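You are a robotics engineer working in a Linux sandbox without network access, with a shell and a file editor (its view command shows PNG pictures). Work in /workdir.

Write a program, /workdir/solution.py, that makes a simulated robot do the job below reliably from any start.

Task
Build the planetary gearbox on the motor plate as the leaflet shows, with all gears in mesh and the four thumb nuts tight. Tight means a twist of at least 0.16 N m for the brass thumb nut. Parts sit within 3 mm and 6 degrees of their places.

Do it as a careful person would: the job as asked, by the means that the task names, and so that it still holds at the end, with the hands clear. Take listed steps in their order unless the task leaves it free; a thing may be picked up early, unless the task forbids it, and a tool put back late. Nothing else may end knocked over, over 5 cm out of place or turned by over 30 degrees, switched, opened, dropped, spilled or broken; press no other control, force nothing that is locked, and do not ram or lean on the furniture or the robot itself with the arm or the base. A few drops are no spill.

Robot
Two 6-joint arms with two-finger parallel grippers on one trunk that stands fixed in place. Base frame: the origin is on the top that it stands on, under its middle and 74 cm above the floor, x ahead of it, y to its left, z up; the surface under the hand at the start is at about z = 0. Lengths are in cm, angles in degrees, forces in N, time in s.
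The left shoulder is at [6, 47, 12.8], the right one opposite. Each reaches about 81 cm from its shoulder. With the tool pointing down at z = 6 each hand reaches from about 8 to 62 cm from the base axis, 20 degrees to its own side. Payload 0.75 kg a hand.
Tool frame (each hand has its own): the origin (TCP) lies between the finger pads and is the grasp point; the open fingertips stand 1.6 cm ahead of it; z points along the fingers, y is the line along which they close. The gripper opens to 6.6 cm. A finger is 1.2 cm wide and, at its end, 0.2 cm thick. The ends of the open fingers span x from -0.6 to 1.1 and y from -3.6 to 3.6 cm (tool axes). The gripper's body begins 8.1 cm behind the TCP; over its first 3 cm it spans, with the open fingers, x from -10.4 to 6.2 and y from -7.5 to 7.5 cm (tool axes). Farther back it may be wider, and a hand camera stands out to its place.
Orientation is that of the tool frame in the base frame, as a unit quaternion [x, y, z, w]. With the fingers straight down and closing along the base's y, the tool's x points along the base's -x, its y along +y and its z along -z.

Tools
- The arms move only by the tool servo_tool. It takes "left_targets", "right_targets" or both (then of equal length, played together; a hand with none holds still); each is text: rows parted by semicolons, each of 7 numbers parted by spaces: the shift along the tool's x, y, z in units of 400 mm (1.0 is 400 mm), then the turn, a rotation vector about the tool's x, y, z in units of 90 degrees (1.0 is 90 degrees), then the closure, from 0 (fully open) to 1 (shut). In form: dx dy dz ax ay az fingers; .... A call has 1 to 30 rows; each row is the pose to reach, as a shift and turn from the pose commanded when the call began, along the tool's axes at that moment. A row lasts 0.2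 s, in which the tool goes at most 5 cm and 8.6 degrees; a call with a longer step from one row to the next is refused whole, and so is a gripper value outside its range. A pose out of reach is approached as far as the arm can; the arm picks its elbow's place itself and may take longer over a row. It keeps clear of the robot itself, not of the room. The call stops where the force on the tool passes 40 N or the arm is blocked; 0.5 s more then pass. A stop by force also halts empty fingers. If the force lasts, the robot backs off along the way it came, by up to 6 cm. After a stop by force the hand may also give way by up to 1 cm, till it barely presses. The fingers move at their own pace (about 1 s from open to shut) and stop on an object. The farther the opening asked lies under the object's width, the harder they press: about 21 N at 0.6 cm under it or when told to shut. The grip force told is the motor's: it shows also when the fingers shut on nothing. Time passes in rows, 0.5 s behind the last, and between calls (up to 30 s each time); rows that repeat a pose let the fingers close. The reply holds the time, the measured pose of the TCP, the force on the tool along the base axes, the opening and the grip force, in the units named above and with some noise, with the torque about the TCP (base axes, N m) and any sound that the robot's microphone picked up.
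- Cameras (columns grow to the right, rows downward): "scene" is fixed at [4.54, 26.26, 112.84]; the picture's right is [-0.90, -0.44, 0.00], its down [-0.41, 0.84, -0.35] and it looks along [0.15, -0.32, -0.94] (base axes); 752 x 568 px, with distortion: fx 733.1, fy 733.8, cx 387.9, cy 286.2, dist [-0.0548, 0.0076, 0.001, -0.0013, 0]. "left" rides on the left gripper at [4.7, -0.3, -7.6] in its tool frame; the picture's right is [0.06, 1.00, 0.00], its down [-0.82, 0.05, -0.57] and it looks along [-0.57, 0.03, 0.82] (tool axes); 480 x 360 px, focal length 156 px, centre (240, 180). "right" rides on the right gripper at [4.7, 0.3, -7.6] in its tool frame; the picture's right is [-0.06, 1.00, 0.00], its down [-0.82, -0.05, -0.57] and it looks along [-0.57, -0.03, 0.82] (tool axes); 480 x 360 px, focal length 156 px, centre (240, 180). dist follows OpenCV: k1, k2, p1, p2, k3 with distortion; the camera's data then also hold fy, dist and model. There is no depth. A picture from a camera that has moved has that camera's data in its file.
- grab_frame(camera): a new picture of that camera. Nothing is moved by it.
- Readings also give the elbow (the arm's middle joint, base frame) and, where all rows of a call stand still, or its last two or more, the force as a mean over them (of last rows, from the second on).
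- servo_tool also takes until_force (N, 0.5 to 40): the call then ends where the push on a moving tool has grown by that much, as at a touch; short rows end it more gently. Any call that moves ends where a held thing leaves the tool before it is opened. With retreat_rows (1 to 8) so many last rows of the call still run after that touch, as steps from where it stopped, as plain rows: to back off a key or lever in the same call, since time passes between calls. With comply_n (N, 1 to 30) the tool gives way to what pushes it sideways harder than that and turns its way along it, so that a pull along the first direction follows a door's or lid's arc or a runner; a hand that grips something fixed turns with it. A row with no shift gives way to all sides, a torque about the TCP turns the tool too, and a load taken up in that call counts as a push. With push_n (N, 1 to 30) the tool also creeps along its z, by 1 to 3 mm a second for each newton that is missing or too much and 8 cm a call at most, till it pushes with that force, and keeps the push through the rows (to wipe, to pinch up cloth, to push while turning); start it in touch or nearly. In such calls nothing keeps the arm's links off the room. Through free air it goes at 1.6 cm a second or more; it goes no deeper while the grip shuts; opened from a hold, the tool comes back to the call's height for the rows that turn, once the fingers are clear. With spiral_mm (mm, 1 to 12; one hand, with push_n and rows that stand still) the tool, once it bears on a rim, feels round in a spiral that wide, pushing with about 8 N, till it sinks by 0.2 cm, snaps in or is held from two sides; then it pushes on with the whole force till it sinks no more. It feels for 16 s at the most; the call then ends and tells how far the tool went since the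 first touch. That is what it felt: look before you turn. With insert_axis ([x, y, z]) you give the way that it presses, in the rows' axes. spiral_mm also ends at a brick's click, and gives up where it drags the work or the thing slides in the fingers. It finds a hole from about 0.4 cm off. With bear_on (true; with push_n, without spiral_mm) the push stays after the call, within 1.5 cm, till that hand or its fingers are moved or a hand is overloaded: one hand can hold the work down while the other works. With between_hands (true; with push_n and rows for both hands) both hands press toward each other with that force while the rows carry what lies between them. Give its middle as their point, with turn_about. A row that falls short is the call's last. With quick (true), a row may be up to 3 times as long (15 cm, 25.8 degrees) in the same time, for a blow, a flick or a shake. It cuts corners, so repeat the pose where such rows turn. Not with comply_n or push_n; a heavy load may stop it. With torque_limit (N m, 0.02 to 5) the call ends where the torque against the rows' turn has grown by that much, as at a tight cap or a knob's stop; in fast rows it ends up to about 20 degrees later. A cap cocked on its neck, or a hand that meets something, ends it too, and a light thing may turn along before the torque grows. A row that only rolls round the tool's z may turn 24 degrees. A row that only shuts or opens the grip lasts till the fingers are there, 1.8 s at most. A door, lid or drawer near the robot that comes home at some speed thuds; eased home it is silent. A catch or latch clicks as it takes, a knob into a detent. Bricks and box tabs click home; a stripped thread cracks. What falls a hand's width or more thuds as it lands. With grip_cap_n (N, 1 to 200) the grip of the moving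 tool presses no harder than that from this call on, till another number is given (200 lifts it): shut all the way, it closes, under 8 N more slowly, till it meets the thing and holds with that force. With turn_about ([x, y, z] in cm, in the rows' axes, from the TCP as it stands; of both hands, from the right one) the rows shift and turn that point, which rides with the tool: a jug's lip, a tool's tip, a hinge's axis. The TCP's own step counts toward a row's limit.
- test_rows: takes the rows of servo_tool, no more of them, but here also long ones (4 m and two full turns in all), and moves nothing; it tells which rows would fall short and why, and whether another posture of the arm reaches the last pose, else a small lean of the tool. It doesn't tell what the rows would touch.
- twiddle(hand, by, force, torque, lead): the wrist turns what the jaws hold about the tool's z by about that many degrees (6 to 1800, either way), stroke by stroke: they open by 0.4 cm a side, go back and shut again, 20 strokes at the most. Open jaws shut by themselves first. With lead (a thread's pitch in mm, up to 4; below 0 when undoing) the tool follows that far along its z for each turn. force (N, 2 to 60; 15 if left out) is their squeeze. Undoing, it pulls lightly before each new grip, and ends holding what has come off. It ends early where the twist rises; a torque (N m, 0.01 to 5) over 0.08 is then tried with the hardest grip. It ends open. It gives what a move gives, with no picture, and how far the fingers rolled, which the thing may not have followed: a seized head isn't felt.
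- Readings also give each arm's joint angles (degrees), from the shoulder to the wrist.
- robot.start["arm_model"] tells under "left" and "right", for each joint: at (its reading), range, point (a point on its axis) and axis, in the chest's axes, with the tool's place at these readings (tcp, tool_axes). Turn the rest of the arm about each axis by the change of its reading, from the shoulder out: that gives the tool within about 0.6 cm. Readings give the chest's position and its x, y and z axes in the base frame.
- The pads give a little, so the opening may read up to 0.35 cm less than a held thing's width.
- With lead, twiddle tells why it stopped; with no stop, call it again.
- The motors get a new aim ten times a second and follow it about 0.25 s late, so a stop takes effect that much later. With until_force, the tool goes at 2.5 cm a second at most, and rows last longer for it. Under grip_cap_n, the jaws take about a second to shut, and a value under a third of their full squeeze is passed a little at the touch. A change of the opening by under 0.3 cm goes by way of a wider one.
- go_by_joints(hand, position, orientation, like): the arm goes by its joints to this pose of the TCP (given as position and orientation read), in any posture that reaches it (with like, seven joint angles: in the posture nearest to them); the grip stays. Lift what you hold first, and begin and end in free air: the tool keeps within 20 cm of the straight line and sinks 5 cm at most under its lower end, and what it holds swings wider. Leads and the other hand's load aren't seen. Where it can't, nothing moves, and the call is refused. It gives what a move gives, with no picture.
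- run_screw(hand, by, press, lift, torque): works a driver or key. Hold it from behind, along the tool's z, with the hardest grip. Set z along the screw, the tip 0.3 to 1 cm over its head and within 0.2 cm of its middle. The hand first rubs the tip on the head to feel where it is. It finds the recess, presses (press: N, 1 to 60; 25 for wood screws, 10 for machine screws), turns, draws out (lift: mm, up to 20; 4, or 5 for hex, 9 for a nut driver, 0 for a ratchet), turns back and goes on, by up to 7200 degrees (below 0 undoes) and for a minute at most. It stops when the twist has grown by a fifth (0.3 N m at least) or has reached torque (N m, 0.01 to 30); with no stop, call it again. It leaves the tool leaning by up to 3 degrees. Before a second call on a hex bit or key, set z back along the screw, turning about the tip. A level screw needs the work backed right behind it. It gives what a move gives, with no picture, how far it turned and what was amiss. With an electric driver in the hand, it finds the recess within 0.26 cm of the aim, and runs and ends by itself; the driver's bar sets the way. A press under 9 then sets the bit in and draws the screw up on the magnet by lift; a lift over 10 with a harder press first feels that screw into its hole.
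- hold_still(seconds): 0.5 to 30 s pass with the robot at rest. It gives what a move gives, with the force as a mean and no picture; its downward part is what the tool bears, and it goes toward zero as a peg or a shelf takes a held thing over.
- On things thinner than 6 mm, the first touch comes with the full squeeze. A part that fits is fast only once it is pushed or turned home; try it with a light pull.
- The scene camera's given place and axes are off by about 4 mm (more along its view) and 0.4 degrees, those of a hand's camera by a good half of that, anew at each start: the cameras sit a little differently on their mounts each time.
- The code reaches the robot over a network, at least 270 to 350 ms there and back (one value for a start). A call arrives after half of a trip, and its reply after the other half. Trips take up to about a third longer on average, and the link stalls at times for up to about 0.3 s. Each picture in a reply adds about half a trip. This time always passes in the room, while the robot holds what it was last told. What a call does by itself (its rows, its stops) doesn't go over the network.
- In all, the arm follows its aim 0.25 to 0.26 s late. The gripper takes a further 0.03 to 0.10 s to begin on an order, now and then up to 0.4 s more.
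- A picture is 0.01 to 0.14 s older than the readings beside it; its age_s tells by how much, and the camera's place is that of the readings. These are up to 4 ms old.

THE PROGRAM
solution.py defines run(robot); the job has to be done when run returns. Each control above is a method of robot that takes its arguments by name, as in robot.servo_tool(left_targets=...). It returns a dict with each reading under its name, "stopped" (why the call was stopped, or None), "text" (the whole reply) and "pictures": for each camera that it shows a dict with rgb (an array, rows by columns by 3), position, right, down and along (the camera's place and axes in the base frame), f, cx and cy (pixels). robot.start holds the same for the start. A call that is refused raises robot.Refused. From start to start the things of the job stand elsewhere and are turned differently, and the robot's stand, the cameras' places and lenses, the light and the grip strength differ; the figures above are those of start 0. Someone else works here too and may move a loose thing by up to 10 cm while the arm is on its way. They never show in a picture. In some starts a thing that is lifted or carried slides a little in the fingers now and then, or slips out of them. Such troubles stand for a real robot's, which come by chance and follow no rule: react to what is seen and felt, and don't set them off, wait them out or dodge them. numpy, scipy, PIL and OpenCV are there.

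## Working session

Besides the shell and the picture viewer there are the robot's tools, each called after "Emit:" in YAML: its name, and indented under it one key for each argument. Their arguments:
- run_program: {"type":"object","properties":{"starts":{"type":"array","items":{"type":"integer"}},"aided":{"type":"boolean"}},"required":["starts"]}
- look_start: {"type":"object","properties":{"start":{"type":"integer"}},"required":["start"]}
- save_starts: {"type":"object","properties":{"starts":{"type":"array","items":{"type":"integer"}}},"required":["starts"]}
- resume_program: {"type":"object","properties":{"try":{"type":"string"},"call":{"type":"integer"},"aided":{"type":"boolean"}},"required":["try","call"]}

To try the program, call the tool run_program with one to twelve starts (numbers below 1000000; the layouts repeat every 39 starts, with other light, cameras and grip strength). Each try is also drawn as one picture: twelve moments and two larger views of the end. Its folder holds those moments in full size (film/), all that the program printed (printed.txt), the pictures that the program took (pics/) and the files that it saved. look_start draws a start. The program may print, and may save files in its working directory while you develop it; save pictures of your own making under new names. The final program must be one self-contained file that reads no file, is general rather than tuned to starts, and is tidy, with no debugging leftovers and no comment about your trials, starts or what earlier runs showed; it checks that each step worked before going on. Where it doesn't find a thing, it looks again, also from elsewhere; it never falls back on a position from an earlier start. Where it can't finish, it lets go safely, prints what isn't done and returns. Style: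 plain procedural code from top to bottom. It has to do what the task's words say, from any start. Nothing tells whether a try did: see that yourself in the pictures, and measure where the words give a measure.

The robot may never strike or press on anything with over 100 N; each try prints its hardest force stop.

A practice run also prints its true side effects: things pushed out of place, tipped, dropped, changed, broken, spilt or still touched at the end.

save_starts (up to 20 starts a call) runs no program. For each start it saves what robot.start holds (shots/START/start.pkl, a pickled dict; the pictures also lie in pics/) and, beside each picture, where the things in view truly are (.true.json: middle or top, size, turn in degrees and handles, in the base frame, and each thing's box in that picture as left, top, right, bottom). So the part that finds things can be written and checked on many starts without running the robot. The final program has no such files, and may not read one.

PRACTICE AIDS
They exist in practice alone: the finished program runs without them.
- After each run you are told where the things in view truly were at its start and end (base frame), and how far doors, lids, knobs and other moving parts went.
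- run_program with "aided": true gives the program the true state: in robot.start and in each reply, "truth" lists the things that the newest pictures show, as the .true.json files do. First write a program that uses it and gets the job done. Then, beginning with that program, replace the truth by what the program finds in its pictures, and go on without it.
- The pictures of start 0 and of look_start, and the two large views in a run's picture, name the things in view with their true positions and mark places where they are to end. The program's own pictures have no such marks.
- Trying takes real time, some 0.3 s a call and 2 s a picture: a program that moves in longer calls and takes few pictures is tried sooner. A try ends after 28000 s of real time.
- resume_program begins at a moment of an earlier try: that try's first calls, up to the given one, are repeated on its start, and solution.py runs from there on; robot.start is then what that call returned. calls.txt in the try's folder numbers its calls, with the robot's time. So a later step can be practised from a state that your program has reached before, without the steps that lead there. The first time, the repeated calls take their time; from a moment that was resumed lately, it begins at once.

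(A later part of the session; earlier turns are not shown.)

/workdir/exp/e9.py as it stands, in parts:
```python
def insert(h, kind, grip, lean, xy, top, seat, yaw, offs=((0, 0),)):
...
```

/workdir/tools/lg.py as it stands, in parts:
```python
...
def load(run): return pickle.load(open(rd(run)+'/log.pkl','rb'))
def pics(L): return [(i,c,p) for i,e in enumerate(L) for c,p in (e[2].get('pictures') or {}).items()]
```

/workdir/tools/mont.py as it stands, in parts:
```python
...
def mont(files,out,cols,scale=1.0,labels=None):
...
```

```bash
cd /workdir; cat src/c_sight.py src/d_parts.py src/e_survey.py src/z_dev.py
```

```text
# ---------------------------------------------------------------- edges in the hand cameras' pictures

def project(view, camera, points):
    local = (points - camera[:3, 3]) @ camera[:3, :3]
    return local[..., :2] / np.maximum(local[..., 2:], 0.05) * view['f'] + view['centre']


def cover(view, camera, points, margin=5):
    """Blanks the part of the picture behind the hull of these points."""
    hull = cv2.convexHull(np.clip(project(view, camera, points), -4000, 4000).round().astype(np.int32))
    mask = np.zeros(view['image'].shape[:2], np.uint8)
    cv2.fillConvexPoly(mask, hull, 1)
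    cv2.polylines(mask, [hull], True, 1, margin)
    view['image'][mask > 0] = np.nan


def plain_view(picture):
    return {'image': cv2.GaussianBlur(picture['rgb'].astype(np.float32), (0, 0), 0.55), 'camera': given_camera(picture),
            'f': picture['f'], 'centre': np.array([picture['cx'], picture['cy']])}


def place_view(view):
    """Puts a hand camera's view where the arm's errors, as known by now, say it was taken."""
    view['tool'] = true_tool(view['hand'], view['q'])
    view['camera'] = view['tool'] @ camera_mount(view['hand'])
    return view


def make_view(hand, picture, fingers=False):
    arm, view = ARM[hand], plain_view(picture)
    view.update(hand=hand, q=inverse(hand, shifted(view['camera'], -arm['camera shift']) @ invert(arm['drawn mount'])))
    place_view(view)
    for side in () if fingers else (-1, 1):
        for corners in (FINGER_CORNERS, FINGER_BOSS):
            cover(view, camera_mount(hand), (corners + [0, arm['width'] / 2, 0]) * [1, side, 1], 3)
    return view


def sample(image, pixels):
    """The picture's colours at these pixels; nan where it is blanked or ends."""
    flat = pixels.reshape(-1, pixels.shape[-2], 2).astype(np.float32)
    colours = cv2.remap(image, flat, None, cv2.INTER_LINEAR, borderValue=[np.nan] * 4)
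    return colours.reshape(pixels.shape[:-1] + image.shape[2:])


def edge_normals(view, camera, edges):
    """Edges are rows of (point, tangent, colour weights); the normals point to their right."""
    pixels = project(view, camera, edges[:, :3])
    along = project(view, camera, edges[:, :3] + 1e-3 * edges[:, 3:6]) - pixels
    return pixels, along[:, ::-1] * [-1, 1] / (np.linalg.norm(along, axis=1, keepdims=True) + 1e-12)


def contrast(change, edges):
    """How strongly a change of colour across each edge is of the kind expected; any kind, if it has no weights."""
    weights = edges[:, None, 6:]
    return np.where(weights.any(-1), (change * weights).sum(-1), np.sqrt((change ** 2).mean(-1)))


def snap(view, camera, edges, reach):
    """For each edge point, the best edge within reach pixels across it: pixel, normal and strength."""
    pixels, normals = edge_normals(view, camera, edges)
    steps = np.arange(-reach - 1, reach + 1.01, 0.5)
    colours = sample(view['image'], pixels[:, None] + steps[:, None] * normals[:, None])
    strength, steps = contrast(colours[:, 2:] - colours[:, :-2], edges), steps[1:-1]
    before, peak, after = strength[:, :-2], strength[:, 1:-1], strength[:, 2:]
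    score = np.where((peak >= before) & (peak > after), peak, 0) * np.exp(-0.5 * (steps[1:-1] / reach) ** 2)
    rows, best = np.arange(len(edges)), score.argmax(1)
    before, peak, after = before[rows, best], peak[rows, best], after[rows, best]
    offsets = steps[1:-1][best] + np.nan_to_num(0.25 * (before - after) / np.minimum(before - 2 * peak + after, -1e-6))
    seen = np.isfinite(strength[:, len(steps) // 2])
    return pixels + offsets[:, None] * normals, normals, np.where(seen, np.where(score[rows, best] > 0, peak, 0), -1)


def fit_edges(views, cameras, edges, x, spread, reaches, faint=6.0, prior=None):
    """Moves x, from which cameras(x) places each view's camera in the model, till the edges lie on the pictures'."""
    prior = x if prior is None else prior
    for reach in reaches:
        models = [edges(camera) for camera in cameras(x)]
        found = [snap(view, camera, model, reach) for view, camera, model in zip(views, cameras(x), models)]
        strength = np.concatenate([one[2] for one in found])

        def misses(y):
            return np.concatenate([((project(view, camera, model[:, :3]) - one[0]) * one[1]).sum(1)
                                   for view, camera, model, one in zip(views, cameras(y), models, found)])

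        scale = max(reach / 5, 0.3)
        for _ in range(3):
            weights = (strength > faint) / np.hypot(scale, misses(x)) / 1.5
            x, information = solve(lambda y: np.r_[misses(y) * weights, (y - prior) / spread], x, 1)
    hits = (strength > faint) & (abs(misses(x)) < 0.8)
    return {'x': x, 'information': information, 'hits': hits, 'seen': strength >= 0,
            'share': hits.sum() / max((strength >= 0).sum(), 1)}


def line(start, end, count, weights=(0, 0, 0)):
    points = np.linspace(start, end, 2 * count + 1)[1::2]
    return np.c_[points, np.tile(np.r_[np.subtract(end, start), weights], (count, 1))]


def circle(radius, z, count, weights=(0, 0, 0), centre=(0, 0, 0)):
    angles = np.arange(count) * 2 * np.pi / count
    return np.c_[polar(radius, angles, z) + centre, polar(1, angles + np.pi / 2), np.tile(weights, (count, 1))]


def seat_camera(hand, pictures):
    """Finds how the hand's camera sits on its mount from the edges of the open fingers."""
    arm, edges = ARM[hand], []
    for start, end in FINGER_EDGES + [0, FULL_OPENING / 2, 0]:
        start, end = start + 0.12 * (end - start), end + 0.15 * (start - end)
        edges += [line(start, end, 30, [-1, 0, 0]), line(end * [1, -1, 1], start * [1, -1, 1], 30, [-1, 0, 0])]
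    views = [make_view(hand, picture, True) for picture in pictures]
    fit = fit_edges(views, lambda x: [arm['drawn mount'] @ twist(x)] * len(views), lambda camera: np.concatenate(edges),
                    np.zeros(6), np.r_[[0.15 * DEG] * 3, [0.25] * 3], (14, 8, 4, 2, 2), 15)
    arm['mount'] = arm['drawn mount'] @ twist(fit['x'])
    return fit['share'] > 0.6


# ---------------------------------------------------------------- the plate, and the arms' errors seen against it

def plate_frame(place=None):
    x, y, yaw = JOB['plate'] if place is None else place
    return pose(rot_z(yaw), [x, y, PLATE_TOP])


def plate_edges(camera):
    """The plate's outline: the lower edge of the sides that face the camera, the upper edge of the others."""
    edges = []
    for angle in np.arange(4) * np.pi / 2:
        out, along = polar(1, angle), polar(PLATE_HALF - 0.15, angle + np.pi / 2)
        middle = out * PLATE_HALF - UP * PLATE_THICK * (camera[:3, 3] @ out > PLATE_HALF)
        edges.append(line(middle - along, middle + along, 50, [1, 0, 0]))
    return np.concatenate(edges)


def fit_plate(view, camera, reaches, spread):
    fit = fit_edges([view], lambda x: [camera @ twist(x)], plate_edges, np.zeros(6), spread, reaches, 10)
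    fit['camera'] = camera @ twist(fit['x'])
    fit['sides'] = int((fit['hits'].reshape(4, -1).sum(1) >= 8).sum())
    return fit


def calibrate(rounds=4):
    """Fits both arms' errors and the plate's place to all sightings of the plate."""
    def misses(x):
        to_plate, out = invert(plate_frame(x[40:])), []
        for sighting in JOB['sightings']:
            hand = sighting['hand']
            errors = x[20 * HANDS.index(hand):][:20]
            camera = to_plate @ true_tool(hand, sighting['q'], errors) @ camera_mount(hand, errors)
            out.append(sighting['root'] @ untwist(invert(sighting['camera']) @ camera))
        return np.array(out)

    x = np.r_[ARM['left']['errors'], ARM['right']['errors'], JOB['plate']]
    prior, spread = np.r_[np.zeros(40), JOB['plate guess']], np.r_[ERROR_SPREAD, ERROR_SPREAD, 3, 3, 0.1]
    weights = 1
    for _ in range(rounds):
        x, _ = solve(lambda y: np.r_[(y - prior) / spread, (weights * misses(y)).ravel()], x, 1)
        weights = 1 / np.sqrt(1 + (misses(x) ** 2).sum(1, keepdims=True) / 30)
    ARM['left']['errors'], ARM['right']['errors'], JOB['plate'] = x[:20], x[20:40], x[40:]


def note_sighting(view, fit):
    scatter = np.linalg.inv(fit['information']) + np.diag(np.r_[[0.06 * DEG] * 3, [0.02] * 3] ** 2)
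    JOB['sightings'].append({'hand': view['hand'], 'q': view['q'], 'camera': fit['camera'],
                             'root': np.linalg.cholesky(np.linalg.inv(scatter)).T})


# ---------------------------------------------------------------- the parts' outlines

LIGHTER, REDDER, BLUER = np.full(3, 1 / 3), np.array([1, -0.5, -0.5]), np.array([0, -1.0, 1.0])
ANY = np.zeros(3)
DIM = dict(sun_hub=0.94, sun_bore=0.26, pl_hub=1.48, pl_bore=0.75, seal_o=0.912, seal_i=0.6, sp_o=0.65, sp_i=0.46,
           nut_o=1.16, nut_i=0.41, nut_lo=0.72, ring_o=7.15, ring_i=6.3, br_end=1.04, br_hole=0.42, br_arm=0.8)


def cylinder(camera, radius, low, high, count, weights, foot=True):
    """An upright cylinder's silhouette: the far half of its top, its two sides and the near half of its foot."""
    distance, bearing = np.hypot(*camera[:2, 3]), np.arctan2(camera[1, 3], camera[0, 3])
    top, bottom = circle(radius, high, count, weights), circle(radius, low, count, weights)
    near = top[:, :2] @ camera[:2, 3] > radius ** 2
    edges = [top[~near], bottom[near & foot]]
    if distance > 1.5 * radius:
        half = np.arccos(radius / distance)
        edges += [line(polar(radius, bearing + half, low), polar(radius, bearing + half, high), 6, weights),
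                  line(polar(radius, bearing - half, high), polar(radius, bearing - half, low), 6, weights)]
    return np.concatenate(edges)


def part_edges(kind, camera):
    """The edges of a part that stands at the origin, as this camera sees them."""
    top, D = PARTS[kind]['height'], DIM
    if kind == 'sun':
        edges = [circle(D['sun_bore'], top - 0.1, 16, [1, 0, 0]), circle(D['sun_hub'], top, 40)]
    elif kind == 'bearing':
        edges = [circle(D['seal_o'], top, 40, -REDDER), circle(D['seal_i'], top, 24, REDDER)]
    elif kind == 'planet':
        edges = [circle(D['pl_bore'], top, 40, [0, 0, 1]), circle(D['pl_hub'], top, 40)]
    elif kind == 'spacer':
        edges = [cylinder(camera, D['sp_o'], 0, top, 32, LIGHTER), circle(D['sp_i'], top, 16, LIGHTER)]
    elif kind == 'nut':
        edges = [cylinder(camera, D['nut_o'], D['nut_lo'], top, 48, BLUER), circle(D['nut_i'], top, 20, [0.5, 0.5, 0])]
    elif kind == 'ring':
        edges = [cylinder(camera, D['ring_o'], 0, top, 120, REDDER), circle(D['ring_i'], top, 60)]
    else:
        edges = []
        for angle in np.arange(4) * np.pi / 2:
            arm = np.concatenate([circle(D['br_end'], top, 24, centre=[ORBIT, 0, 0])[np.r_[0:9, 16:24]],
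                                  circle(D['br_hole'], top, 12, [0, 0, 1], [ORBIT, 0, 0]),
                                  line([1.2, -D['br_arm'], top], [2.7, -D['br_arm'], top], 5),
                                  line([2.7, D['br_arm'], top], [1.2, D['br_arm'], top], 5)])
            edges.append(np.c_[arm[:, :3] @ rot_z(angle).T, arm[:, 3:6] @ rot_z(angle).T, arm[:, 6:]])
    return np.concatenate(edges)


def standing(x):
    """The pose of an upright part from its x, y, z and turn."""
    return pose(rot_z(x[3]), x[:3])


def best_match(view, kind, place, reach, step=0.08):
    """Slides a part's edges over the picture round this place; gives the place where they fit best."""
    span = np.arange(-reach, reach + 1e-6, step)
    shifts = np.stack(np.meshgrid(span, span, [0]), -1).reshape(-1, 3)
    best = (-1, place)
    for turn in np.arange(0, 90, 4) * DEG if kind == 'brace' else [0]:
        camera = invert(standing(place + [0, 0, 0, turn])) @ view['camera']
        edges = part_edges(kind, camera)[::2]
        normals = edge_normals(view, camera, edges)[1][:, None]
        pixels = project(view, camera, edges[:, None, :3] + shifts @ rot_z(place[3] + turn))
        strength = contrast(sample(view['image'], pixels + 0.8 * normals) - sample(view['image'], pixels - 0.8 * normals), edges)
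        scores = np.nan_to_num(np.tanh(strength / 40)).mean(0)
        best = max(best, (scores.max(), place + np.r_[shifts[scores.argmax()], turn]), key=lambda one: one[0])
    return best[1]


def fit_part(views, kind, place, prior, spread, reaches=(3, 2, 1.5)):
    spread = np.r_[spread, 0.2 if kind == 'brace' else 1e-4]
    return fit_edges(views, lambda x: [invert(standing(x)) @ view['camera'] for view in views],
                     lambda camera: part_edges(kind, camera), place, spread, reaches, prior=prior)


# ---------------------------------------------------------------- finding things by their colours

def ground(view, z):
    """For each pixel, where its ray comes down to the height z; nan for rays that stay high."""
    rows, columns = np.indices(view['image'].shape[:2])
    rays = np.dstack([(np.dstack([columns, rows]) - view['centre']) / view['f'], np.ones(rows.shape)]) @ view['camera'][:3, :3].T
    return view['camera'][:3, 3] + rays * (z - view['camera'][2, 3]) / np.where(rays[..., 2:] < -0.15, rays[..., 2:], np.nan)


def tones(view):
    """Each pixel's redness, yellowness and lightness, as logarithms relative to the table's wood."""
    logs = np.log(view['image'] + 4)
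    tone = np.dstack([logs[..., 0] - logs[..., 1], logs[..., 1] - logs[..., 2], logs.mean(-1)])
    spot = ground(view, 0)
    table = tone[(abs(spot[..., 0] - 22) < 22) & (abs(spot[..., 1]) < 60) & np.isfinite(tone[..., 0])]
    if len(table) < 500:
        return tone * np.nan
    table = table[table[:, 2] >= np.percentile(table[:, 2], 40)]
    warmth = table[:, 0] + table[:, 1]
    return tone - np.median(table[warmth >= np.percentile(warmth, 30)], 0)


def from_above(view, image, xs, ys, z):
    """A picture redrawn on a level grid."""
    points = np.dstack([*np.meshgrid(xs, ys, indexing='ij'), np.full((len(xs), len(ys)), z)])
    return sample(image, project(view, view['camera'], points))


def spot_plate(view, near, reach):
    """Where round this place the picture best shows a grey square of the plate's size with wood round it."""
    xs, ys = (np.arange(-half - 10, half + 10, 0.25) + middle for middle, half in zip(near, reach))
    tone = from_above(view, tones(view), xs, ys, PLATE_TOP)
    warmth = tone[..., 0] + tone[..., 1]
    grey, wood = np.float32((warmth < -0.22) & (tone[..., 2] < -0.2)), np.float32(abs(warmth) < 0.2)
    inner, outer = (60, 60), (72, 72)
    border = (cv2.blur(wood, outer) * 72 ** 2 - cv2.blur(wood, inner) * 60 ** 2) / (72 ** 2 - 60 ** 2)
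    score = (cv2.blur(grey - wood, inner) + 0.5 * border)[40:-40, 40:-40]
    row, column = np.unravel_index(score.argmax(), score.shape)
    return np.array([xs[row + 40], ys[column + 40], 0]), score.max()

import pickle, traceback, time
LOG = []
OUT = open('trace.txt', 'a')
np.set_printoptions(precision=2, suppress=True, linewidth=200)
def say(*a): print('%4d' % (len(LOG) - 1), *a, file=OUT, flush=True)
class Spy:
    def __init__(s, robot): s.r = robot; s.start = robot.start; s.Refused = robot.Refused; s.truth = robot.start.get('truth'); LOG.append(('start', {}, robot.start))
    def __getattr__(s, name):
        def f(**k):
            r = getattr(s.r, name)(**k)
            LOG.append((name, k, r, {h: {n: (v.copy() if hasattr(v, 'copy') else v) for n, v in ARM[h].items()} for h in HANDS}, JOB.get('plate')))
            if r.get('truth'): s.truth = r['truth']
            if 'clock' in r: s.last = r
            odd = {a: b for a, b in r.items() if not a.startswith(('left_', 'right_', 'chest', 'text', 'truth', 'pictures', 'clock', 'left joints', 'right joints', 'stopped', 'taken', 'stops so'))}
            if r['stopped'] or odd: say('!!', name, r['stopped'], odd)
            return r
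        return f
def true_near(name, xy):
    T = [t for t in JOB['robot'].truth if name in t['name']]
    if not T: return None
    t = min(T, key=lambda t: np.hypot(*(np.array(t['centre'][:2]) - xy[:2])))
    return t['centre'], t['yaw'], t['tilt'], t['foot_top_z']
def force(h): return JOB['robot'].last[h + '_wrist_force']
def run(robot):
    try: main(Spy(robot))
    except Exception: say(traceback.format_exc()); print("crashed")
    finally: pickle.dump(LOG, open('log.pkl', 'wb'))
```

```bash
cd /workdir; cat exp/lib.py exp/e10.py exp/e11.py; cat tools/lg.py tools/mont.py
```

```text
WIDE = np.r_[[.08] * 3, [1.5] * 3]
GRASP = {'sun': (1.8, .3, 2.0), 'bearing': (.2, .3, 2.2), 'planet': (1.38, .3, 3.0), 'spacer': (1.5, .3, 1.3), 'nut': (.7, 0, 2.4)}
def see_plate(h, reaches=(4, 2, 2), note=True):
    v = look(h); f = fit_plate(v, invert(plate_frame()) @ v['camera'], reaches, WIDE)
    say('plate', f['x'] * [57, 57, 57, 1, 1, 1], f['sides'], round(f['share'], 2))
    if note: note_sighting(v, f); calibrate()
    return v, f
def learn(h):
    c = np.r_[JOB['plate'][:2], 0]; az = np.arctan2(*(c - ARM[h]['shoulder'])[1::-1])
    for k, (back, z, roll, lean) in enumerate(((3, 19, 0, 0), (2, 16, 70, 0), (2, 16, -70, 0), (6, 16, 0, 20), (2, 15.5, 0, 0))):
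        travel(h, pose(facing(az + roll * DEG, lean * DEG), c + polar(-back, az, z)))
        see_plate(h, (30, 20, 12, 6, 3, 2, 2) if k == 0 else (14, 8, 4, 2, 2))
    say(h, ARM[h]['errors'][:6] / DEG, JOB['plate'])
def grasp_pose(kind, place, yaw, lean):
    tip, x, w = GRASP[kind]; R = facing(yaw, lean)
    return pose(R, place[:3] + UP * tip - R @ [x, 0, TIP])
def in_hand(h, v, kind, grip, spread):
    m = camera_mount(h)
    f = fit_edges([v], lambda x: [invert(grip @ twist(x)) @ m], lambda c: part_edges(kind, c), np.zeros(6), spread, (5, 3, 2, 1.5))
    say('in hand', f['x'] * [57, 57, 57, 1, 1, 1], round(f['share'], 2), 'w', ARM[h]['width'])
    return grip @ twist(f['x'])
def pick(h, kind, xy, roll=0, lean=0):
    place = np.r_[xy, 0, 0]; yaw = np.arctan2(*(place[:3] - ARM[h]['shoulder'])[1::-1]) + roll
    ARM[h]['closure'] = 1 - (GRASP[kind][2] + 1.6) / 6.6
    travel(h, shifted(grasp_pose(kind, place, yaw, lean), UP * 5))
    V = [look(h)]; place = best_match(V[0], kind, place, 1.5); prior = place.copy()
    f = fit_part(V, kind, place, prior, [1, 1, .2]); place = f['x']; say(kind, place[:3], f['share'])
    glide(h, shifted(grasp_pose(kind, place, yaw, lean), UP * .25))
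    V.append(look(h)); f = fit_part(V, kind, place, prior, [1, 1, .2]); place = f['x']
    g = grasp_pose(kind, place, yaw, lean); say(kind, place[:3], f['share'], 'miss', tool_now(h)[:3, 3] - g[:3, 3])
    n = len(LOG); ok = settle(h, [0, 0, 0], g[:3, 3], .06); say('settled', ok, len(LOG) - n, tool_now(h)[:3, 3] - g[:3, 3])
    set_opening(h, 0); say('closed', ARM[h]['width'], tool_now(h)[:3, 3] - g[:3, 3], force(h))
    grip = invert(tool_now(h)) @ standing(np.r_[place[:3], yaw]); grip[1, 3] = 0
    in_hand(h, look(h), kind, grip, np.r_[[2 * DEG] * 2, 1e-4, .3, .3, .3])
    glide(h, shifted(tool_now(h), UP * 3))
    grip = in_hand(h, look(h), kind, grip, np.r_[[1 * DEG] * 2, 1e-4, .3, .3, .05])
    t = tool_now(h) @ grip; say('lifted', t[:3, 3], true_near(kind, t[:3, 3]), grip[:3, 3])
    return grip, lean
def restore(robot, run, call):
    import pickle
    L = pickle.load(open('/workdir/runs/%s/log.pkl' % run, 'rb')); e = L[call + 1 - (0 if L[0][0] == 'start' else 0)]
    JOB.update(robot=robot, sightings=[], plate=e[4]); JOB['plate guess'] = e[4]
    for h in HANDS: ARM[h].update(e[3][h])
    robot.last = L[call][2]
def raw(h, rows, **k):
    r = JOB['robot'].servo_tool(**{h + '_targets': ';'.join(' '.join('%.6f' % v for v in (*np.array(x[:3]) / 40, *np.array(x[3:6] if len(x) > 3 else [0, 0, 0]) / 90, ARM[h]['closure'])) for x in rows)}, **k)
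    take_readings(r); return r
def main(robot):
    restore(robot, '014_start2', 94); h = 'right'; P = 2.652; xy = (-P, -P); top = 5.66; kind = 'bearing'
    R = facing(45 * DEG); grip = pose(R.T @ rot_z(45 * DEG), [.42, 0, 1.87])
    spot = lambda z: apply(plate_frame(), [*xy, z])
    k = 0
    for stir in (.25, 0, .4):
      for d in (0, .07, .07, .14, .14):
        k += 1; off = polar(d, k * 2.4)
        if k % 5 == 1: grip = in_hand(h, look(h), kind, grip, np.r_[[2 * DEG] * 2, 1e-4, .3, .3, .05]); pt = grip[:3, 3]
        now = lambda: apply(invert(plate_frame()) @ tool_now(h), pt) - [*xy, 0]
        glide(h, pose(R, spot(top + .6) + off - R @ pt)); settle(h, pt, spot(top) + off); say('start', stir, off, now())
        for over in (.4, .7):
            work_in(h, pt, spot(top - over) + off, stir); say('  worked', over, now() - [0, 0, top], force(h))
            if now()[2] < top - .3: break
        say('  ', true_near(kind, spot(0)))
        glide(h, pose(R, spot(top + 1.2) - R @ pt))
WIDE = np.r_[[.08] * 3, [1.5] * 3]
def side(hand): return 1 if hand == 'left' else -1
def park(hand):
    goal = stance_pose(hand, [side(hand) * 5 * DEG, 22, 24, 0, 0])
    follow(hand, [joints_for(hand, tool) for tool in route(hand, tool_now(hand), goal, 24, 30)])
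def plate_viewpoint(hand, back, z, yaw, lean):
    offset = JOB['plate'][:2] - ARM[hand]['shoulder'][:2]
    heading, distance = np.arctan2(offset[1], offset[0]), np.hypot(*offset)
    for short in np.arange(0, 40, 0.5):
        far = min(short / 10, 1)
        slant = np.clip(np.arctan2(back + short + 7, z + 6 * far) - 20 * DEG, lean * DEG, 40 * DEG)
        tool = stance_pose(hand, [heading, distance - back - short, z + 6 * far, yaw * (1 - 0.6 * far) * DEG, slant])
        if span(hand, tool) < LONGEST_SPAN - 0.7:
            return tool
def learn(hand):
    for k, values in enumerate(((0, 19, 0, 0), (1, 16, 70, 0), (1, 16, -70, 0), (3, 16, 0, 20), (12, 24, 0, 0))):
        travel(hand, plate_viewpoint(hand, *values), 17)
        view = look(hand)
        place, score = spot_plate(view, JOB['plate'], (8, 8))
        fit = fit_plate(view, invert(plate_frame(place)) @ view['camera'], (12, 8, 4, 2, 2), WIDE * (1 if k == 0 else .5))
        say(hand, 'plate', place, round(float(score), 2), fit['x'] * [57, 57, 57, 1, 1, 1], fit['sides'], round(fit['share'], 2))
        if fit['sides'] >= 3 and fit['share'] > .6: note_sighting(view, fit); calibrate()
    say(hand, ARM[hand]['errors'][:6] / DEG, JOB['plate'])
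def main(robot):
    set_up(robot)
    for hand in HANDS:
        seat_camera(hand, [robot.start['pictures'][hand]])
        know_command(hand); park(hand)
    views = []
    for hand in HANDS:
        for heading, distance in ((30, 19), (-20, 19), (-70, 19), (-85, 46), (-45, 46), (-5, 46), (35, 46)):
            travel(hand, stance_pose(hand, [side(hand) * heading * DEG, distance, 29, 0, 10 * DEG]), 29); views.append(look(hand))
        park(hand)
    scene = plain_view(robot.grab_frame(camera='scene')['pictures']['scene'])
    guesses = [spot_plate(view, [30, 5], (17, 45)) for view in [scene] + views]
    say([(g[0][:2].tolist(), round(float(g[1]), 2)) for g in guesses if g[1] > .7], guesses[0])
    JOB['plate'] = JOB['plate guess'] = max(guesses, key=lambda g: g[1])[0]
    for hand in HANDS:
        learn(hand); park(hand)
    look('left')
import pickle,glob,os,numpy as np,cv2
def rd(run):
    g=sorted(glob.glob('/workdir/runs/%s*'%run))
    return g[0] if g else run
def load(run): return pickle.load(open(rd(run)+'/log.pkl','rb'))
def pics(L): return [(i,c,p) for i,e in enumerate(L) for c,p in (e[2].get('pictures') or {}).items()]
import sys,cv2,numpy as np
def mont(files,out,cols,scale=1.0,labels=None):
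    ims=[cv2.imread(f) if isinstance(f,str) else f for f in files]
    ims=[cv2.resize(i,None,fx=scale,fy=scale,interpolation=cv2.INTER_CUBIC if scale>1 else cv2.INTER_AREA) for i in ims]
    h=max(i.shape[0] for i in ims);w=max(i.shape[1] for i in ims)
    rows=(len(ims)+cols-1)//cols
    M=np.zeros((rows*h,cols*w,3),np.uint8)
    for k,i in enumerate(ims):
        i=i.copy()
        if labels: cv2.putText(i,str(labels[k]),(4,14),0,0.5,(0,255,255),1)
        M[k//cols*h:k//cols*h+i.shape[0],k%cols*w:k%cols*w+i.shape[1]]=i
    cv2.imwrite(out,M)
if __name__=='__main__':
    out,cols,scale=sys.argv[1],int(sys.argv[2]),float(sys.argv[3])
    mont(sys.argv[4:],out,cols,scale,[f[-30:] for f in sys.argv[4:]])
```

```bash
cd /workdir; cat > tools/sv.py <<'E'
import sys; sys.path.insert(0,'/workdir/tools')
from lg import *; from mont import mont
run=sys.argv[1]
L=load(run); P=pics(L)
print([(i,c) for i,c,p in P])
ims=[p['rgb'][...,::-1] for i,c,p in P if i>0 and c!='scene'][:14]
mont(ims,'/workdir/view/a.png',4,1.0,[str(k) for k in range(14)])
sc=[p['rgb'][...,::-1] for i,c,p in P if c=='scene']
mont(sc,'/workdir/view/b.png',2,1.3)
for t in L[0][2]['truth']: print(t)
E
rm -f view/a.png view/b.png; python tools/sv.py 018_start5; ls shots/5 shots/5/pics; cat runs/018_start5/trace.txt
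```

```text
[(0, 'scene'), (0, 'right'), (0, 'left'), (6, 'left'), (8, 'left'), (10, 'left'), (12, 'left'), (14, 'left'), (16, 'left'), (18, 'left'), (21, 'right'), (23, 'right'), (25, 'right'), (27, 'right'), (29, 'right'), (31, 'right'), (33, 'right'), (35, 'scene'), (38, 'left'), (40, 'left'), (43, 'left'), (45, 'left'), (47, 'left'), (51, 'right'), (53, 'right'), (56, 'right'), (58, 'right'), (60, 'right'), (62, 'left')]
{'name': 'sun gear', 'centre': [35.4, -18.3, 1.7], 'size': [3.4, 3.4, 3.3], 'yaw': -172.0, 'tilt': 0, 'foot_top_z': [0.0, 3.3]}
{'name': 'planet gear', 'centre': [44.3, -36.1, 1.2], 'size': [4.9, 4.9, 2.3], 'yaw': -99.0, 'tilt': 0, 'foot_top_z': [0.0, 2.3]}
{'name': 'pin spacer', 'centre': [25.4, -12.8, 1.3], 'size': [1.3, 1.3, 2.6], 'yaw': -55.0, 'tilt': 0, 'foot_top_z': [0.0, 2.6]}
{'name': 'planet bearing', 'centre': [44.8, -27.5, 0.6], 'size': [2.2, 2.2, 1.1], 'yaw': 134.0, 'tilt': 0, 'foot_top_z': [0.0, 1.1]}
{'name': 'planet gear', 'centre': [27.2, -22.3, 1.2], 'size': [4.9, 4.9, 2.3], 'yaw': -1.0, 'tilt': 0, 'foot_top_z': [0.0, 2.3]}
{'name': 'pin spacer', 'centre': [36.7, -31.2, 1.3], 'size': [1.3, 1.3, 2.6], 'yaw': 161.0, 'tilt': 0, 'foot_top_z': [0.0, 2.6]}
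{'name': 'planet bearing', 'centre': [33.9, -35.9, 0.6], 'size': [2.2, 2.2, 1.1], 'yaw': -59.0, 'tilt': 0, 'foot_top_z': [0.0, 1.1]}
{'name': 'planet gear', 'centre': [19.2, -12.5, 1.2], 'size': [4.9, 4.9, 2.3], 'yaw': 118.0, 'tilt': 0, 'foot_top_z': [0.0, 2.3]}
{'name': 'pin spacer', 'centre': [48.8, -21.6, 1.3], 'size': [1.3, 1.3, 2.6], 'yaw': 63.0, 'tilt': 0, 'foot_top_z': [0.0, 2.6]}
{'name': 'planet bearing', 'centre': [30.0, -29.7, 0.6], 'size': [2.2, 2.2, 1.1], 'yaw': -64.0, 'tilt': 0, 'foot_top_z': [0.0, 1.1]}
{'name': 'planet gear', 'centre': [45.9, 2.5, 1.2], 'size': [4.9, 4.9, 2.3], 'yaw': -118.0, 'tilt': 0, 'foot_top_z': [0.0, 2.3]}
{'name': 'pin spacer', 'centre': [47.0, -17.7, 1.3], 'size': [1.3, 1.3, 2.6], 'yaw': 116.0, 'tilt': 0, 'foot_top_z': [0.0, 2.6]}
{'name': 'ring gear', 'centre': [22.5, 19.9, 1.2], 'size': [14.4, 14.4, 2.4], 'yaw': -50.0, 'tilt': 0, 'foot_top_z': [0.0, 2.4]}
{'name': 'cross brace', 'centre': [39.4, 35.6, 0.5], 'size': [9.6, 9.6, 1.0], 'yaw': -178.0, 'tilt': 0, 'foot_top_z': [0.0, 1.0]}
{'name': 'brass thumb nut', 'centre': [10.8, 33.4, 0.9], 'size': [2.5, 2.5, 1.7], 'yaw': -144.0, 'tilt': 0, 'foot_top_z': [0.0, 1.7]}
{'name': 'brass thumb nut', 'centre': [16.6, -0.4, 0.9], 'size': [2.5, 2.5, 1.7], 'yaw': -172.0, 'tilt': 0, 'foot_top_z': [0.0, 1.7]}
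shots/5:
pics
start.pkl

shots/5/pics:
000_left.json
000_left.png
000_left.true.json
000_right.json
000_right.png
000_right.true.json
000_scene.json
000_scene.png
000_scene.true.json
  35 [([33.5, 0.5], 1.41), ([32.0, -0.75], 1.24), ([30.25, 0.5], 1.22), ([32.25, -2.5], 1.16), ([32.0, 1.75], 1.34), ([31.25, 0.75], 1.29), ([32.5, 1.75], 1.27)] (array([33.5,  0.5,  0. ]), np.float32(1.4125125))
  38 left plate [32.5 -1.   0. ] 1.26 [ 0.97  2.27  4.94 -1.47  0.19  0.61] 4 0.98
  40 left plate [33.82  0.69  0.  ] 1.19 [-0.3  -1.45  1.89  0.25 -0.03  0.06] 4 1.0
  43 left plate [33.88  1.03  0.  ] 1.22 [-0.3  -0.94  1.58  0.04 -0.2  -0.14] 4 0.96
  45 left plate [34.39  0.59  0.  ] 1.26 [-0.02 -0.36  0.35  0.33  0.    0.14] 4 0.92
  47 left plate [34.35  0.66  0.  ] 1.34 [-0.06 -0.19  0.25  0.34  0.04  0.13] 4 0.78
  47 left [-0.49  0.74  0.1   4.67  0.67  2.61] [34.09  0.64  0.01]
  51 right plate [32.59  1.14  0.  ] 1.32 [ 0.95 -2.11 -1.46  1.14  0.44  0.39] 4 0.99
  53 right plate [33.29 -0.01  0.  ] 1.22 [ 0.08  0.74 -0.35 -0.34 -0.02 -0.06] 4 0.96
  56 right plate [32.92  0.18  0.  ] 1.19 [-0.23  0.34 -0.85  0.27 -0.1  -0.04] 4 0.99
  58 right plate [33.19  0.18  0.  ] 1.24 [-0.15  0.71 -0.6  -0.21  0.12  0.25] 4 0.92
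  60 right plate [33.19 -0.09  0.  ] 1.35 [ 0.05  0.58 -0.67 -0.31  0.06  0.15] 4 0.79
  60 right [ 0.72  0.24 -0.13 -2.64  1.33  0.66] [33.05 -0.1  -0.01]
```

View /workdir/view/a.png

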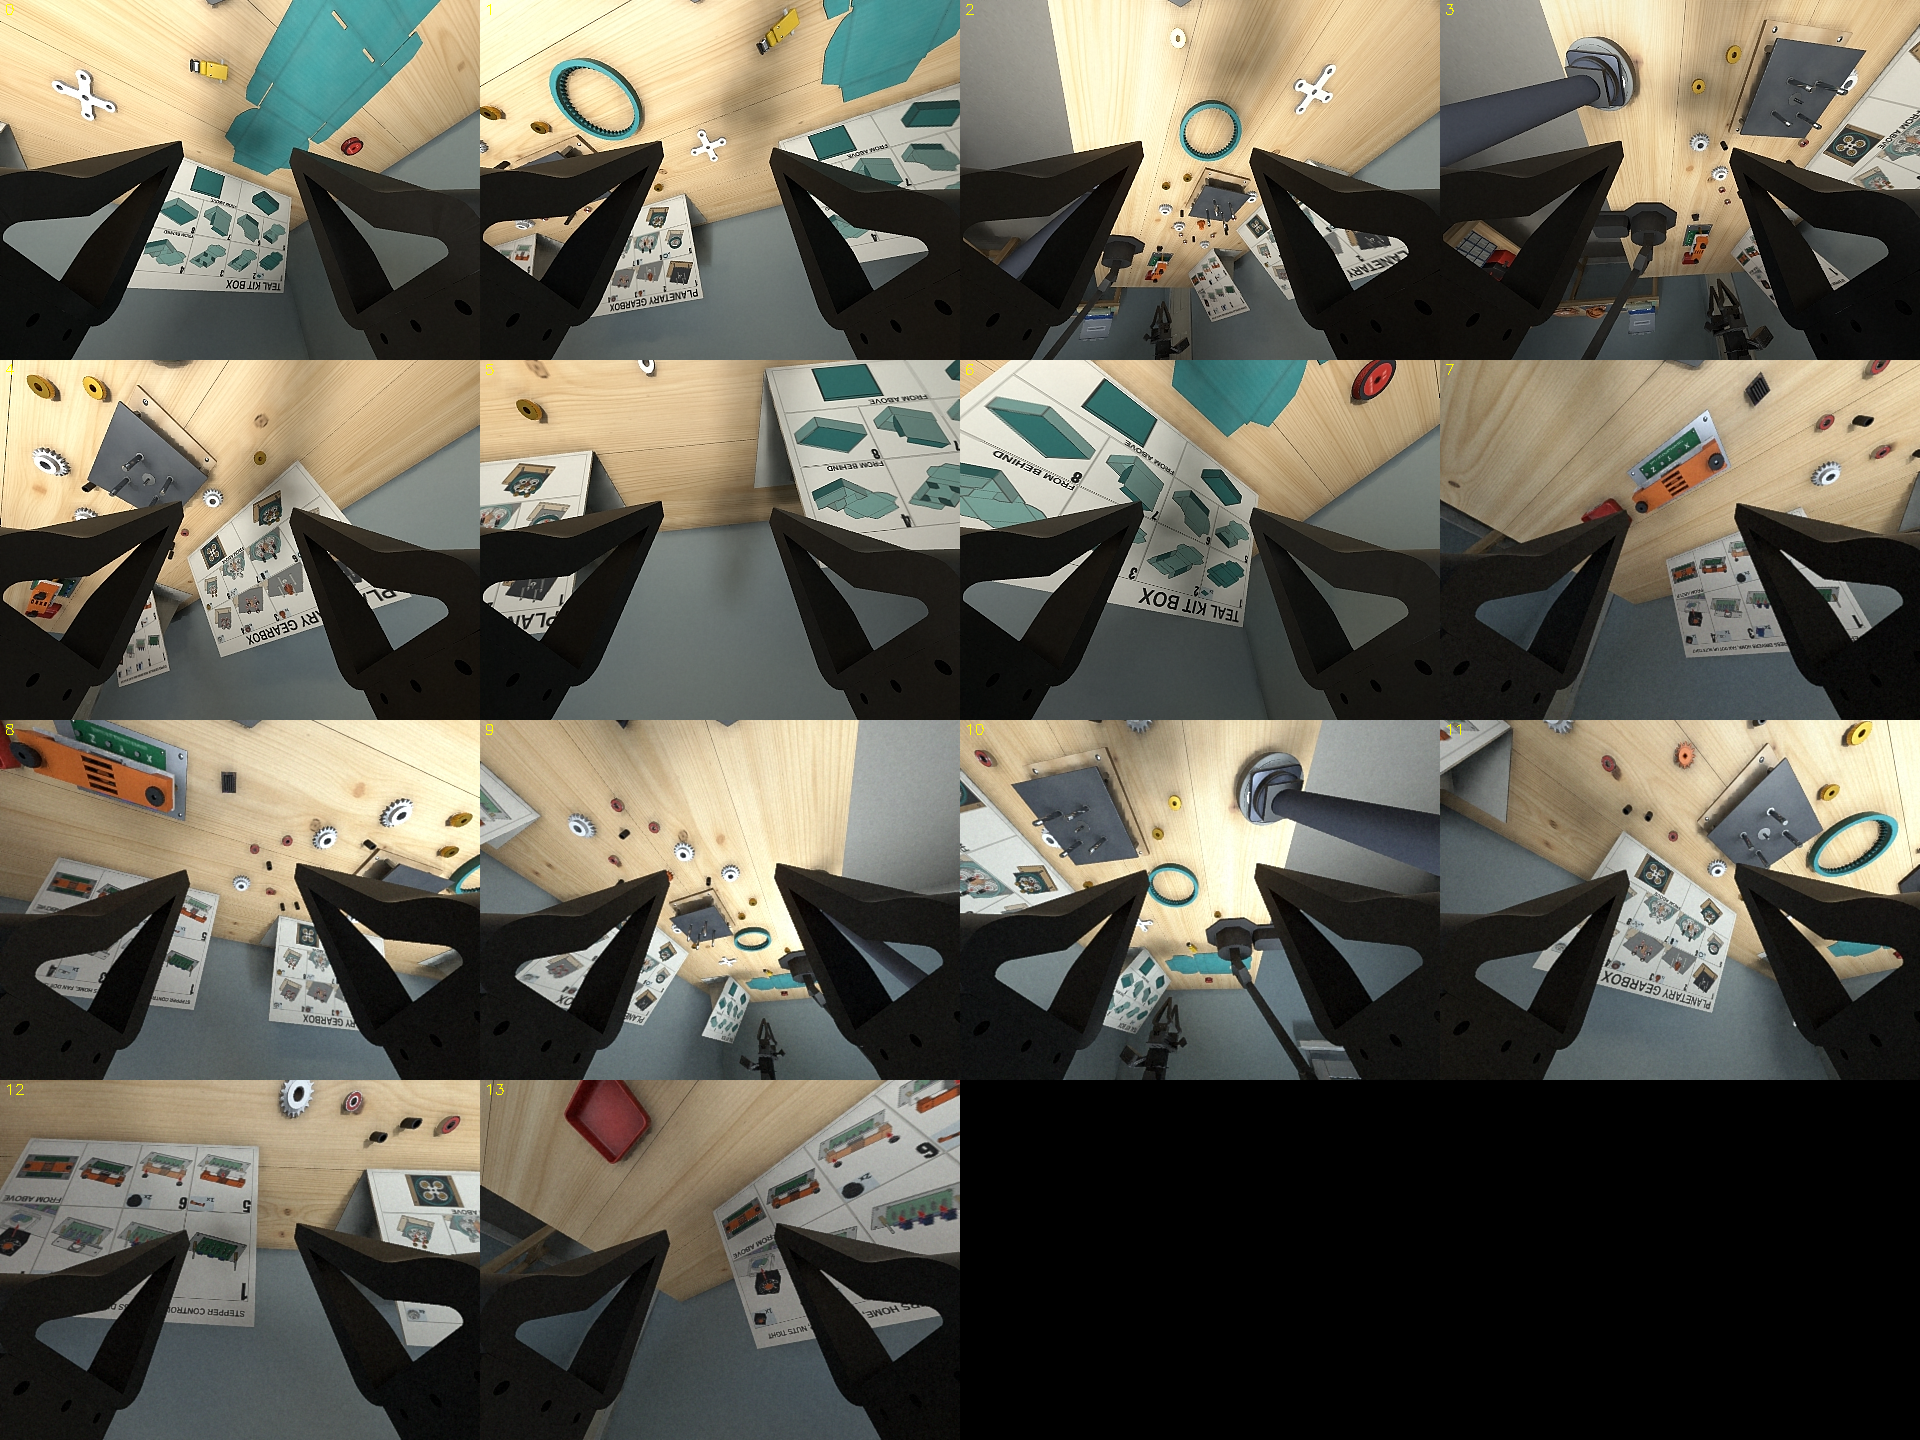

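View /workdir/view/b.png

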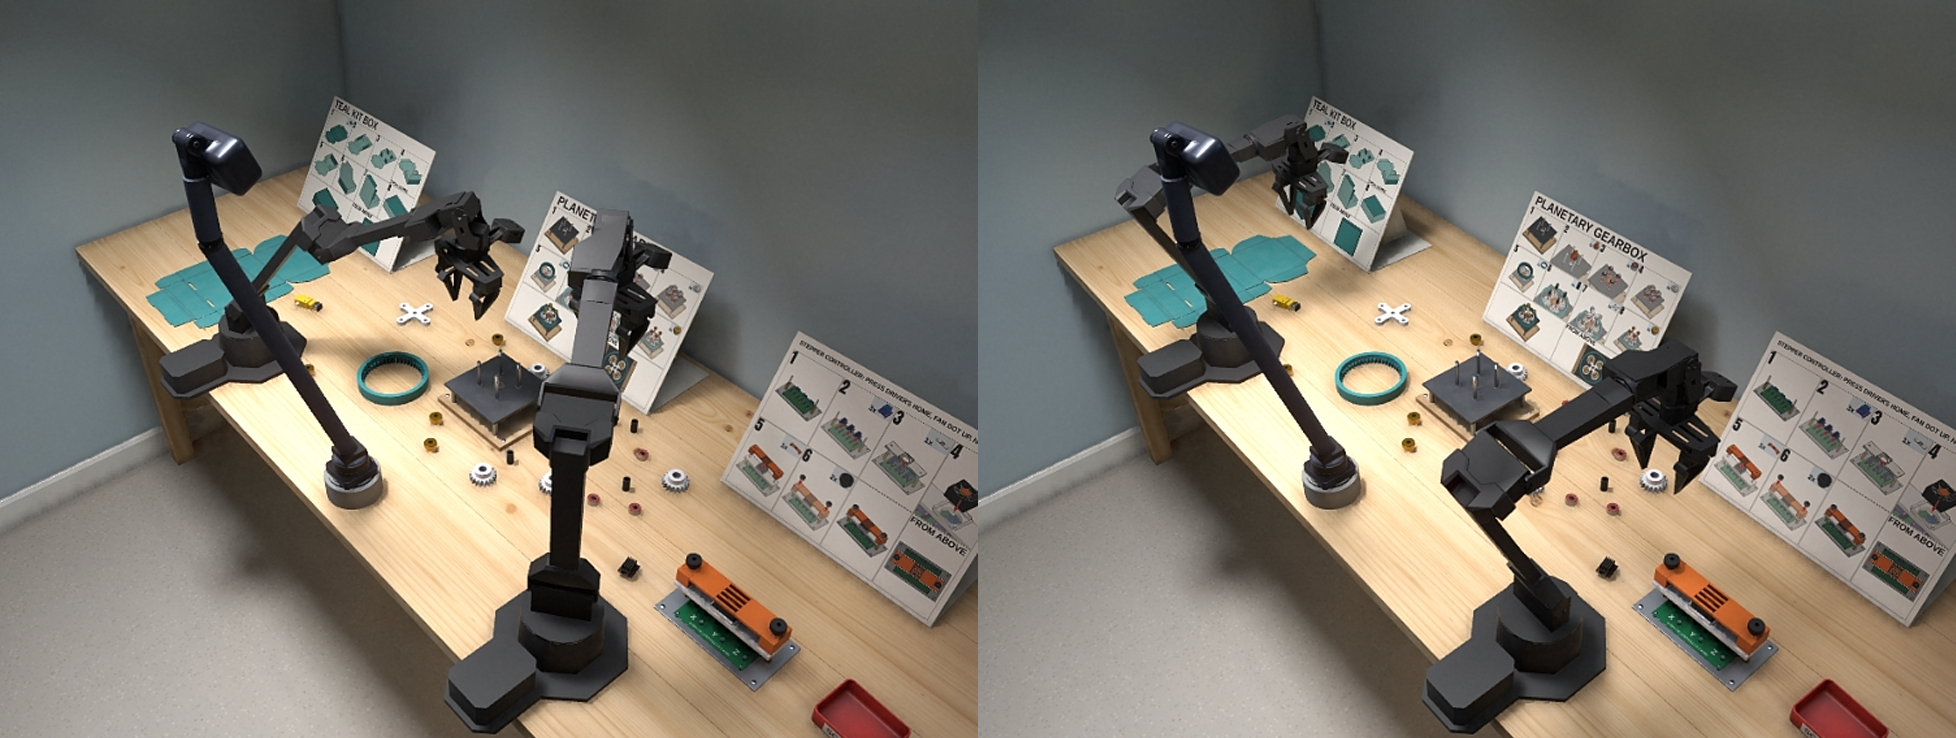

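```bash
cd /workdir; cat src/devlib.py; cat > tools/ds.py <<'E'
"""load a run's views with its final calibration into the program's namespace"""
import sys,os,glob,pickle,numpy as np,cv2
sys.path.insert(0,'/workdir/tools')
from lg import *; from mont import mont
np.set_printoptions(precision=2,suppress=True,linewidth=200)
def prog(files=None):
    G={}
    files=files or sorted(glob.glob('/workdir/src/[a-y]_*.py'))
    exec(compile(''.join(open(f).read() for f in files),'prog','exec'),G); G['say']=lambda *a:None
    return G
KIND={'sun gear':'sun','planet gear':'planet','pin spacer':'spacer','planet bearing':'bearing','ring gear':'ring','cross brace':'brace','brass thumb nut':'nut'}
def truth(L,upto=70):
    T=[]
    for e in L[:upto]:
        for t in e[2].get('truth') or []:
            if t['name'] in KIND and not any(k==KIND[t['name']] and np.hypot(*(p[:2]-t['centre'][:2]))<1 for k,p in T): T.append((KIND[t['name']],np.array(t['centre'])))
    return T
def views(G,run,upto=70):
    L=load(run)[:upto]
    class R: start=L[0][2]
    G['set_up'](R)
    for h in G['HANDS']: G['ARM'][h].update(L[-1][3][h]); G['ARM'][h]['width']=6.6
    G['JOB']['plate']=L[-1][4]
    V=[]
    for i,c,p in pics(L):
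        v=G['plain_view'](p) if c=='scene' else G['make_view'](c,p)
        v['name']=c; v['i']=i; v['rgb']=p['rgb']; V.append(v)
    return L,V
E
cat > tools/t8.py <<'E'
from ds import *
G=prog()
ims=[];lab=[]
for run in ['018_start%d'%s for s in (5,12,15,22,29,33)]:
    L,V=views(G,run)
    for c in ('left','right','scene'):
        im=np.zeros((256,256,3),np.float32)
        for v in V:
            if v['name']!=c: continue
            g=G['ground'](v,0); m=(g[...,0]>0)&(g[...,0]<70)&(abs(g[...,1])<70)&np.isfinite(v['image'][...,0])
            p=v['image'][m].round().astype(int).clip(0,255)
            np.add.at(im[...,2],(255-p[:,0],p[:,2]),1); np.add.at(im[...,1],(255-p[:,1],p[:,2]),1)
        ims.append((np.log1p(im)*45).clip(0,255).astype(np.uint8)); lab.append(run[4:]+c)
mont(ims,'/workdir/view/a.png',6,1.2,lab)
E
cd tools; rm -f ../view/a.png; python t8.py
```

```text
import numpy as np, time, pickle, cv2
from scipy.spatial.transform import Rotation as Rot
LOG=[]
CMD={}
G={}
class W: pass
w=W()
def init(robot):
    w.robot=robot; w.last=dict(robot.start)
    s=robot.start
    for h in('left','right'):
        CMD[h]=[np.array(s[h+'_position'],float),Rot.from_quat(s[h+'_orientation'])]
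        G[h]=0 if s[h+'_grip_width']>6 else 1
    LOG.append(('start',{},s))
def call(name,**k):
    r=getattr(w.robot,name)(**k)
    LOG.append((name,k,r)); w.last.update(r)
    return r
def save(): pickle.dump(LOG,open('log.pkl','wb'))
def ori(yaw=0,tilt=0):
    return Rot.from_euler('z',yaw,degrees=True)*Rot.from_euler('y',-tilt,degrees=True)*Rot.from_quat([0,1,0,0])
def pos(h): return np.array(w.last[h+'_position'])
def rot(h): return Rot.from_quat(w.last[h+'_orientation'])
def sync(h): CMD[h]=[pos(h),rot(h)]
def extra(r,h):
    return {k:v for k,v in r.items() if not k.startswith(('left_','right_','chest','text','truth','pictures','clock','left joints','right joints','stopped'))}
OUT=open('trace.txt','w')
def say(*a): print(*a,file=OUT,flush=True)
def show(h,r,tag=''):
    say('%3d'%(len(LOG)-1),tag,h,'t',r['clock'],'cmd',CMD[h][0].round(2),'err',(pos(h)-CMD[h][0]).round(2),np.degrees((rot(h)*CMD[h][1].inv()).as_rotvec()).round(1),'F',r[h+'_wrist_force'],'T',r[h+'_wrist_torque'],'w',r[h+'_grip_width'],r[h+'_grasp_force'],r['stopped'],extra(r,h))
def move(h,p=None,R=None,g=None,step=3,hold=0,n=None,**k):
    p0,R0=CMD[h]
    p=p0 if p is None else np.array(p,float); R=R0 if R is None else R
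    if g is not None: G[h]=g
    d=R0.inv().apply(p-p0); rv=(R0.inv()*R).as_rotvec()
    if n is None: n=int(max(1,np.ceil(np.linalg.norm(d)/step),np.ceil(np.degrees(np.linalg.norm(rv))/8)))
    rows=[list(d*min(i,n)/n/40)+list(np.degrees(rv)*min(i,n)/n/90)+[G[h]] for i in range(1,n+hold+1)]
    r=call('servo_tool',**{h+'_targets':';'.join(' '.join('%.6f'%v for v in x) for x in rows)},**k)
    CMD[h]=[p,R]
    show(h,r)
    if r['stopped'] or any('out of reach' in k for k in r): sync(h)
    return r
def grab(c):
    r=call('grab_frame',camera=c); return r['pictures'][c]
```

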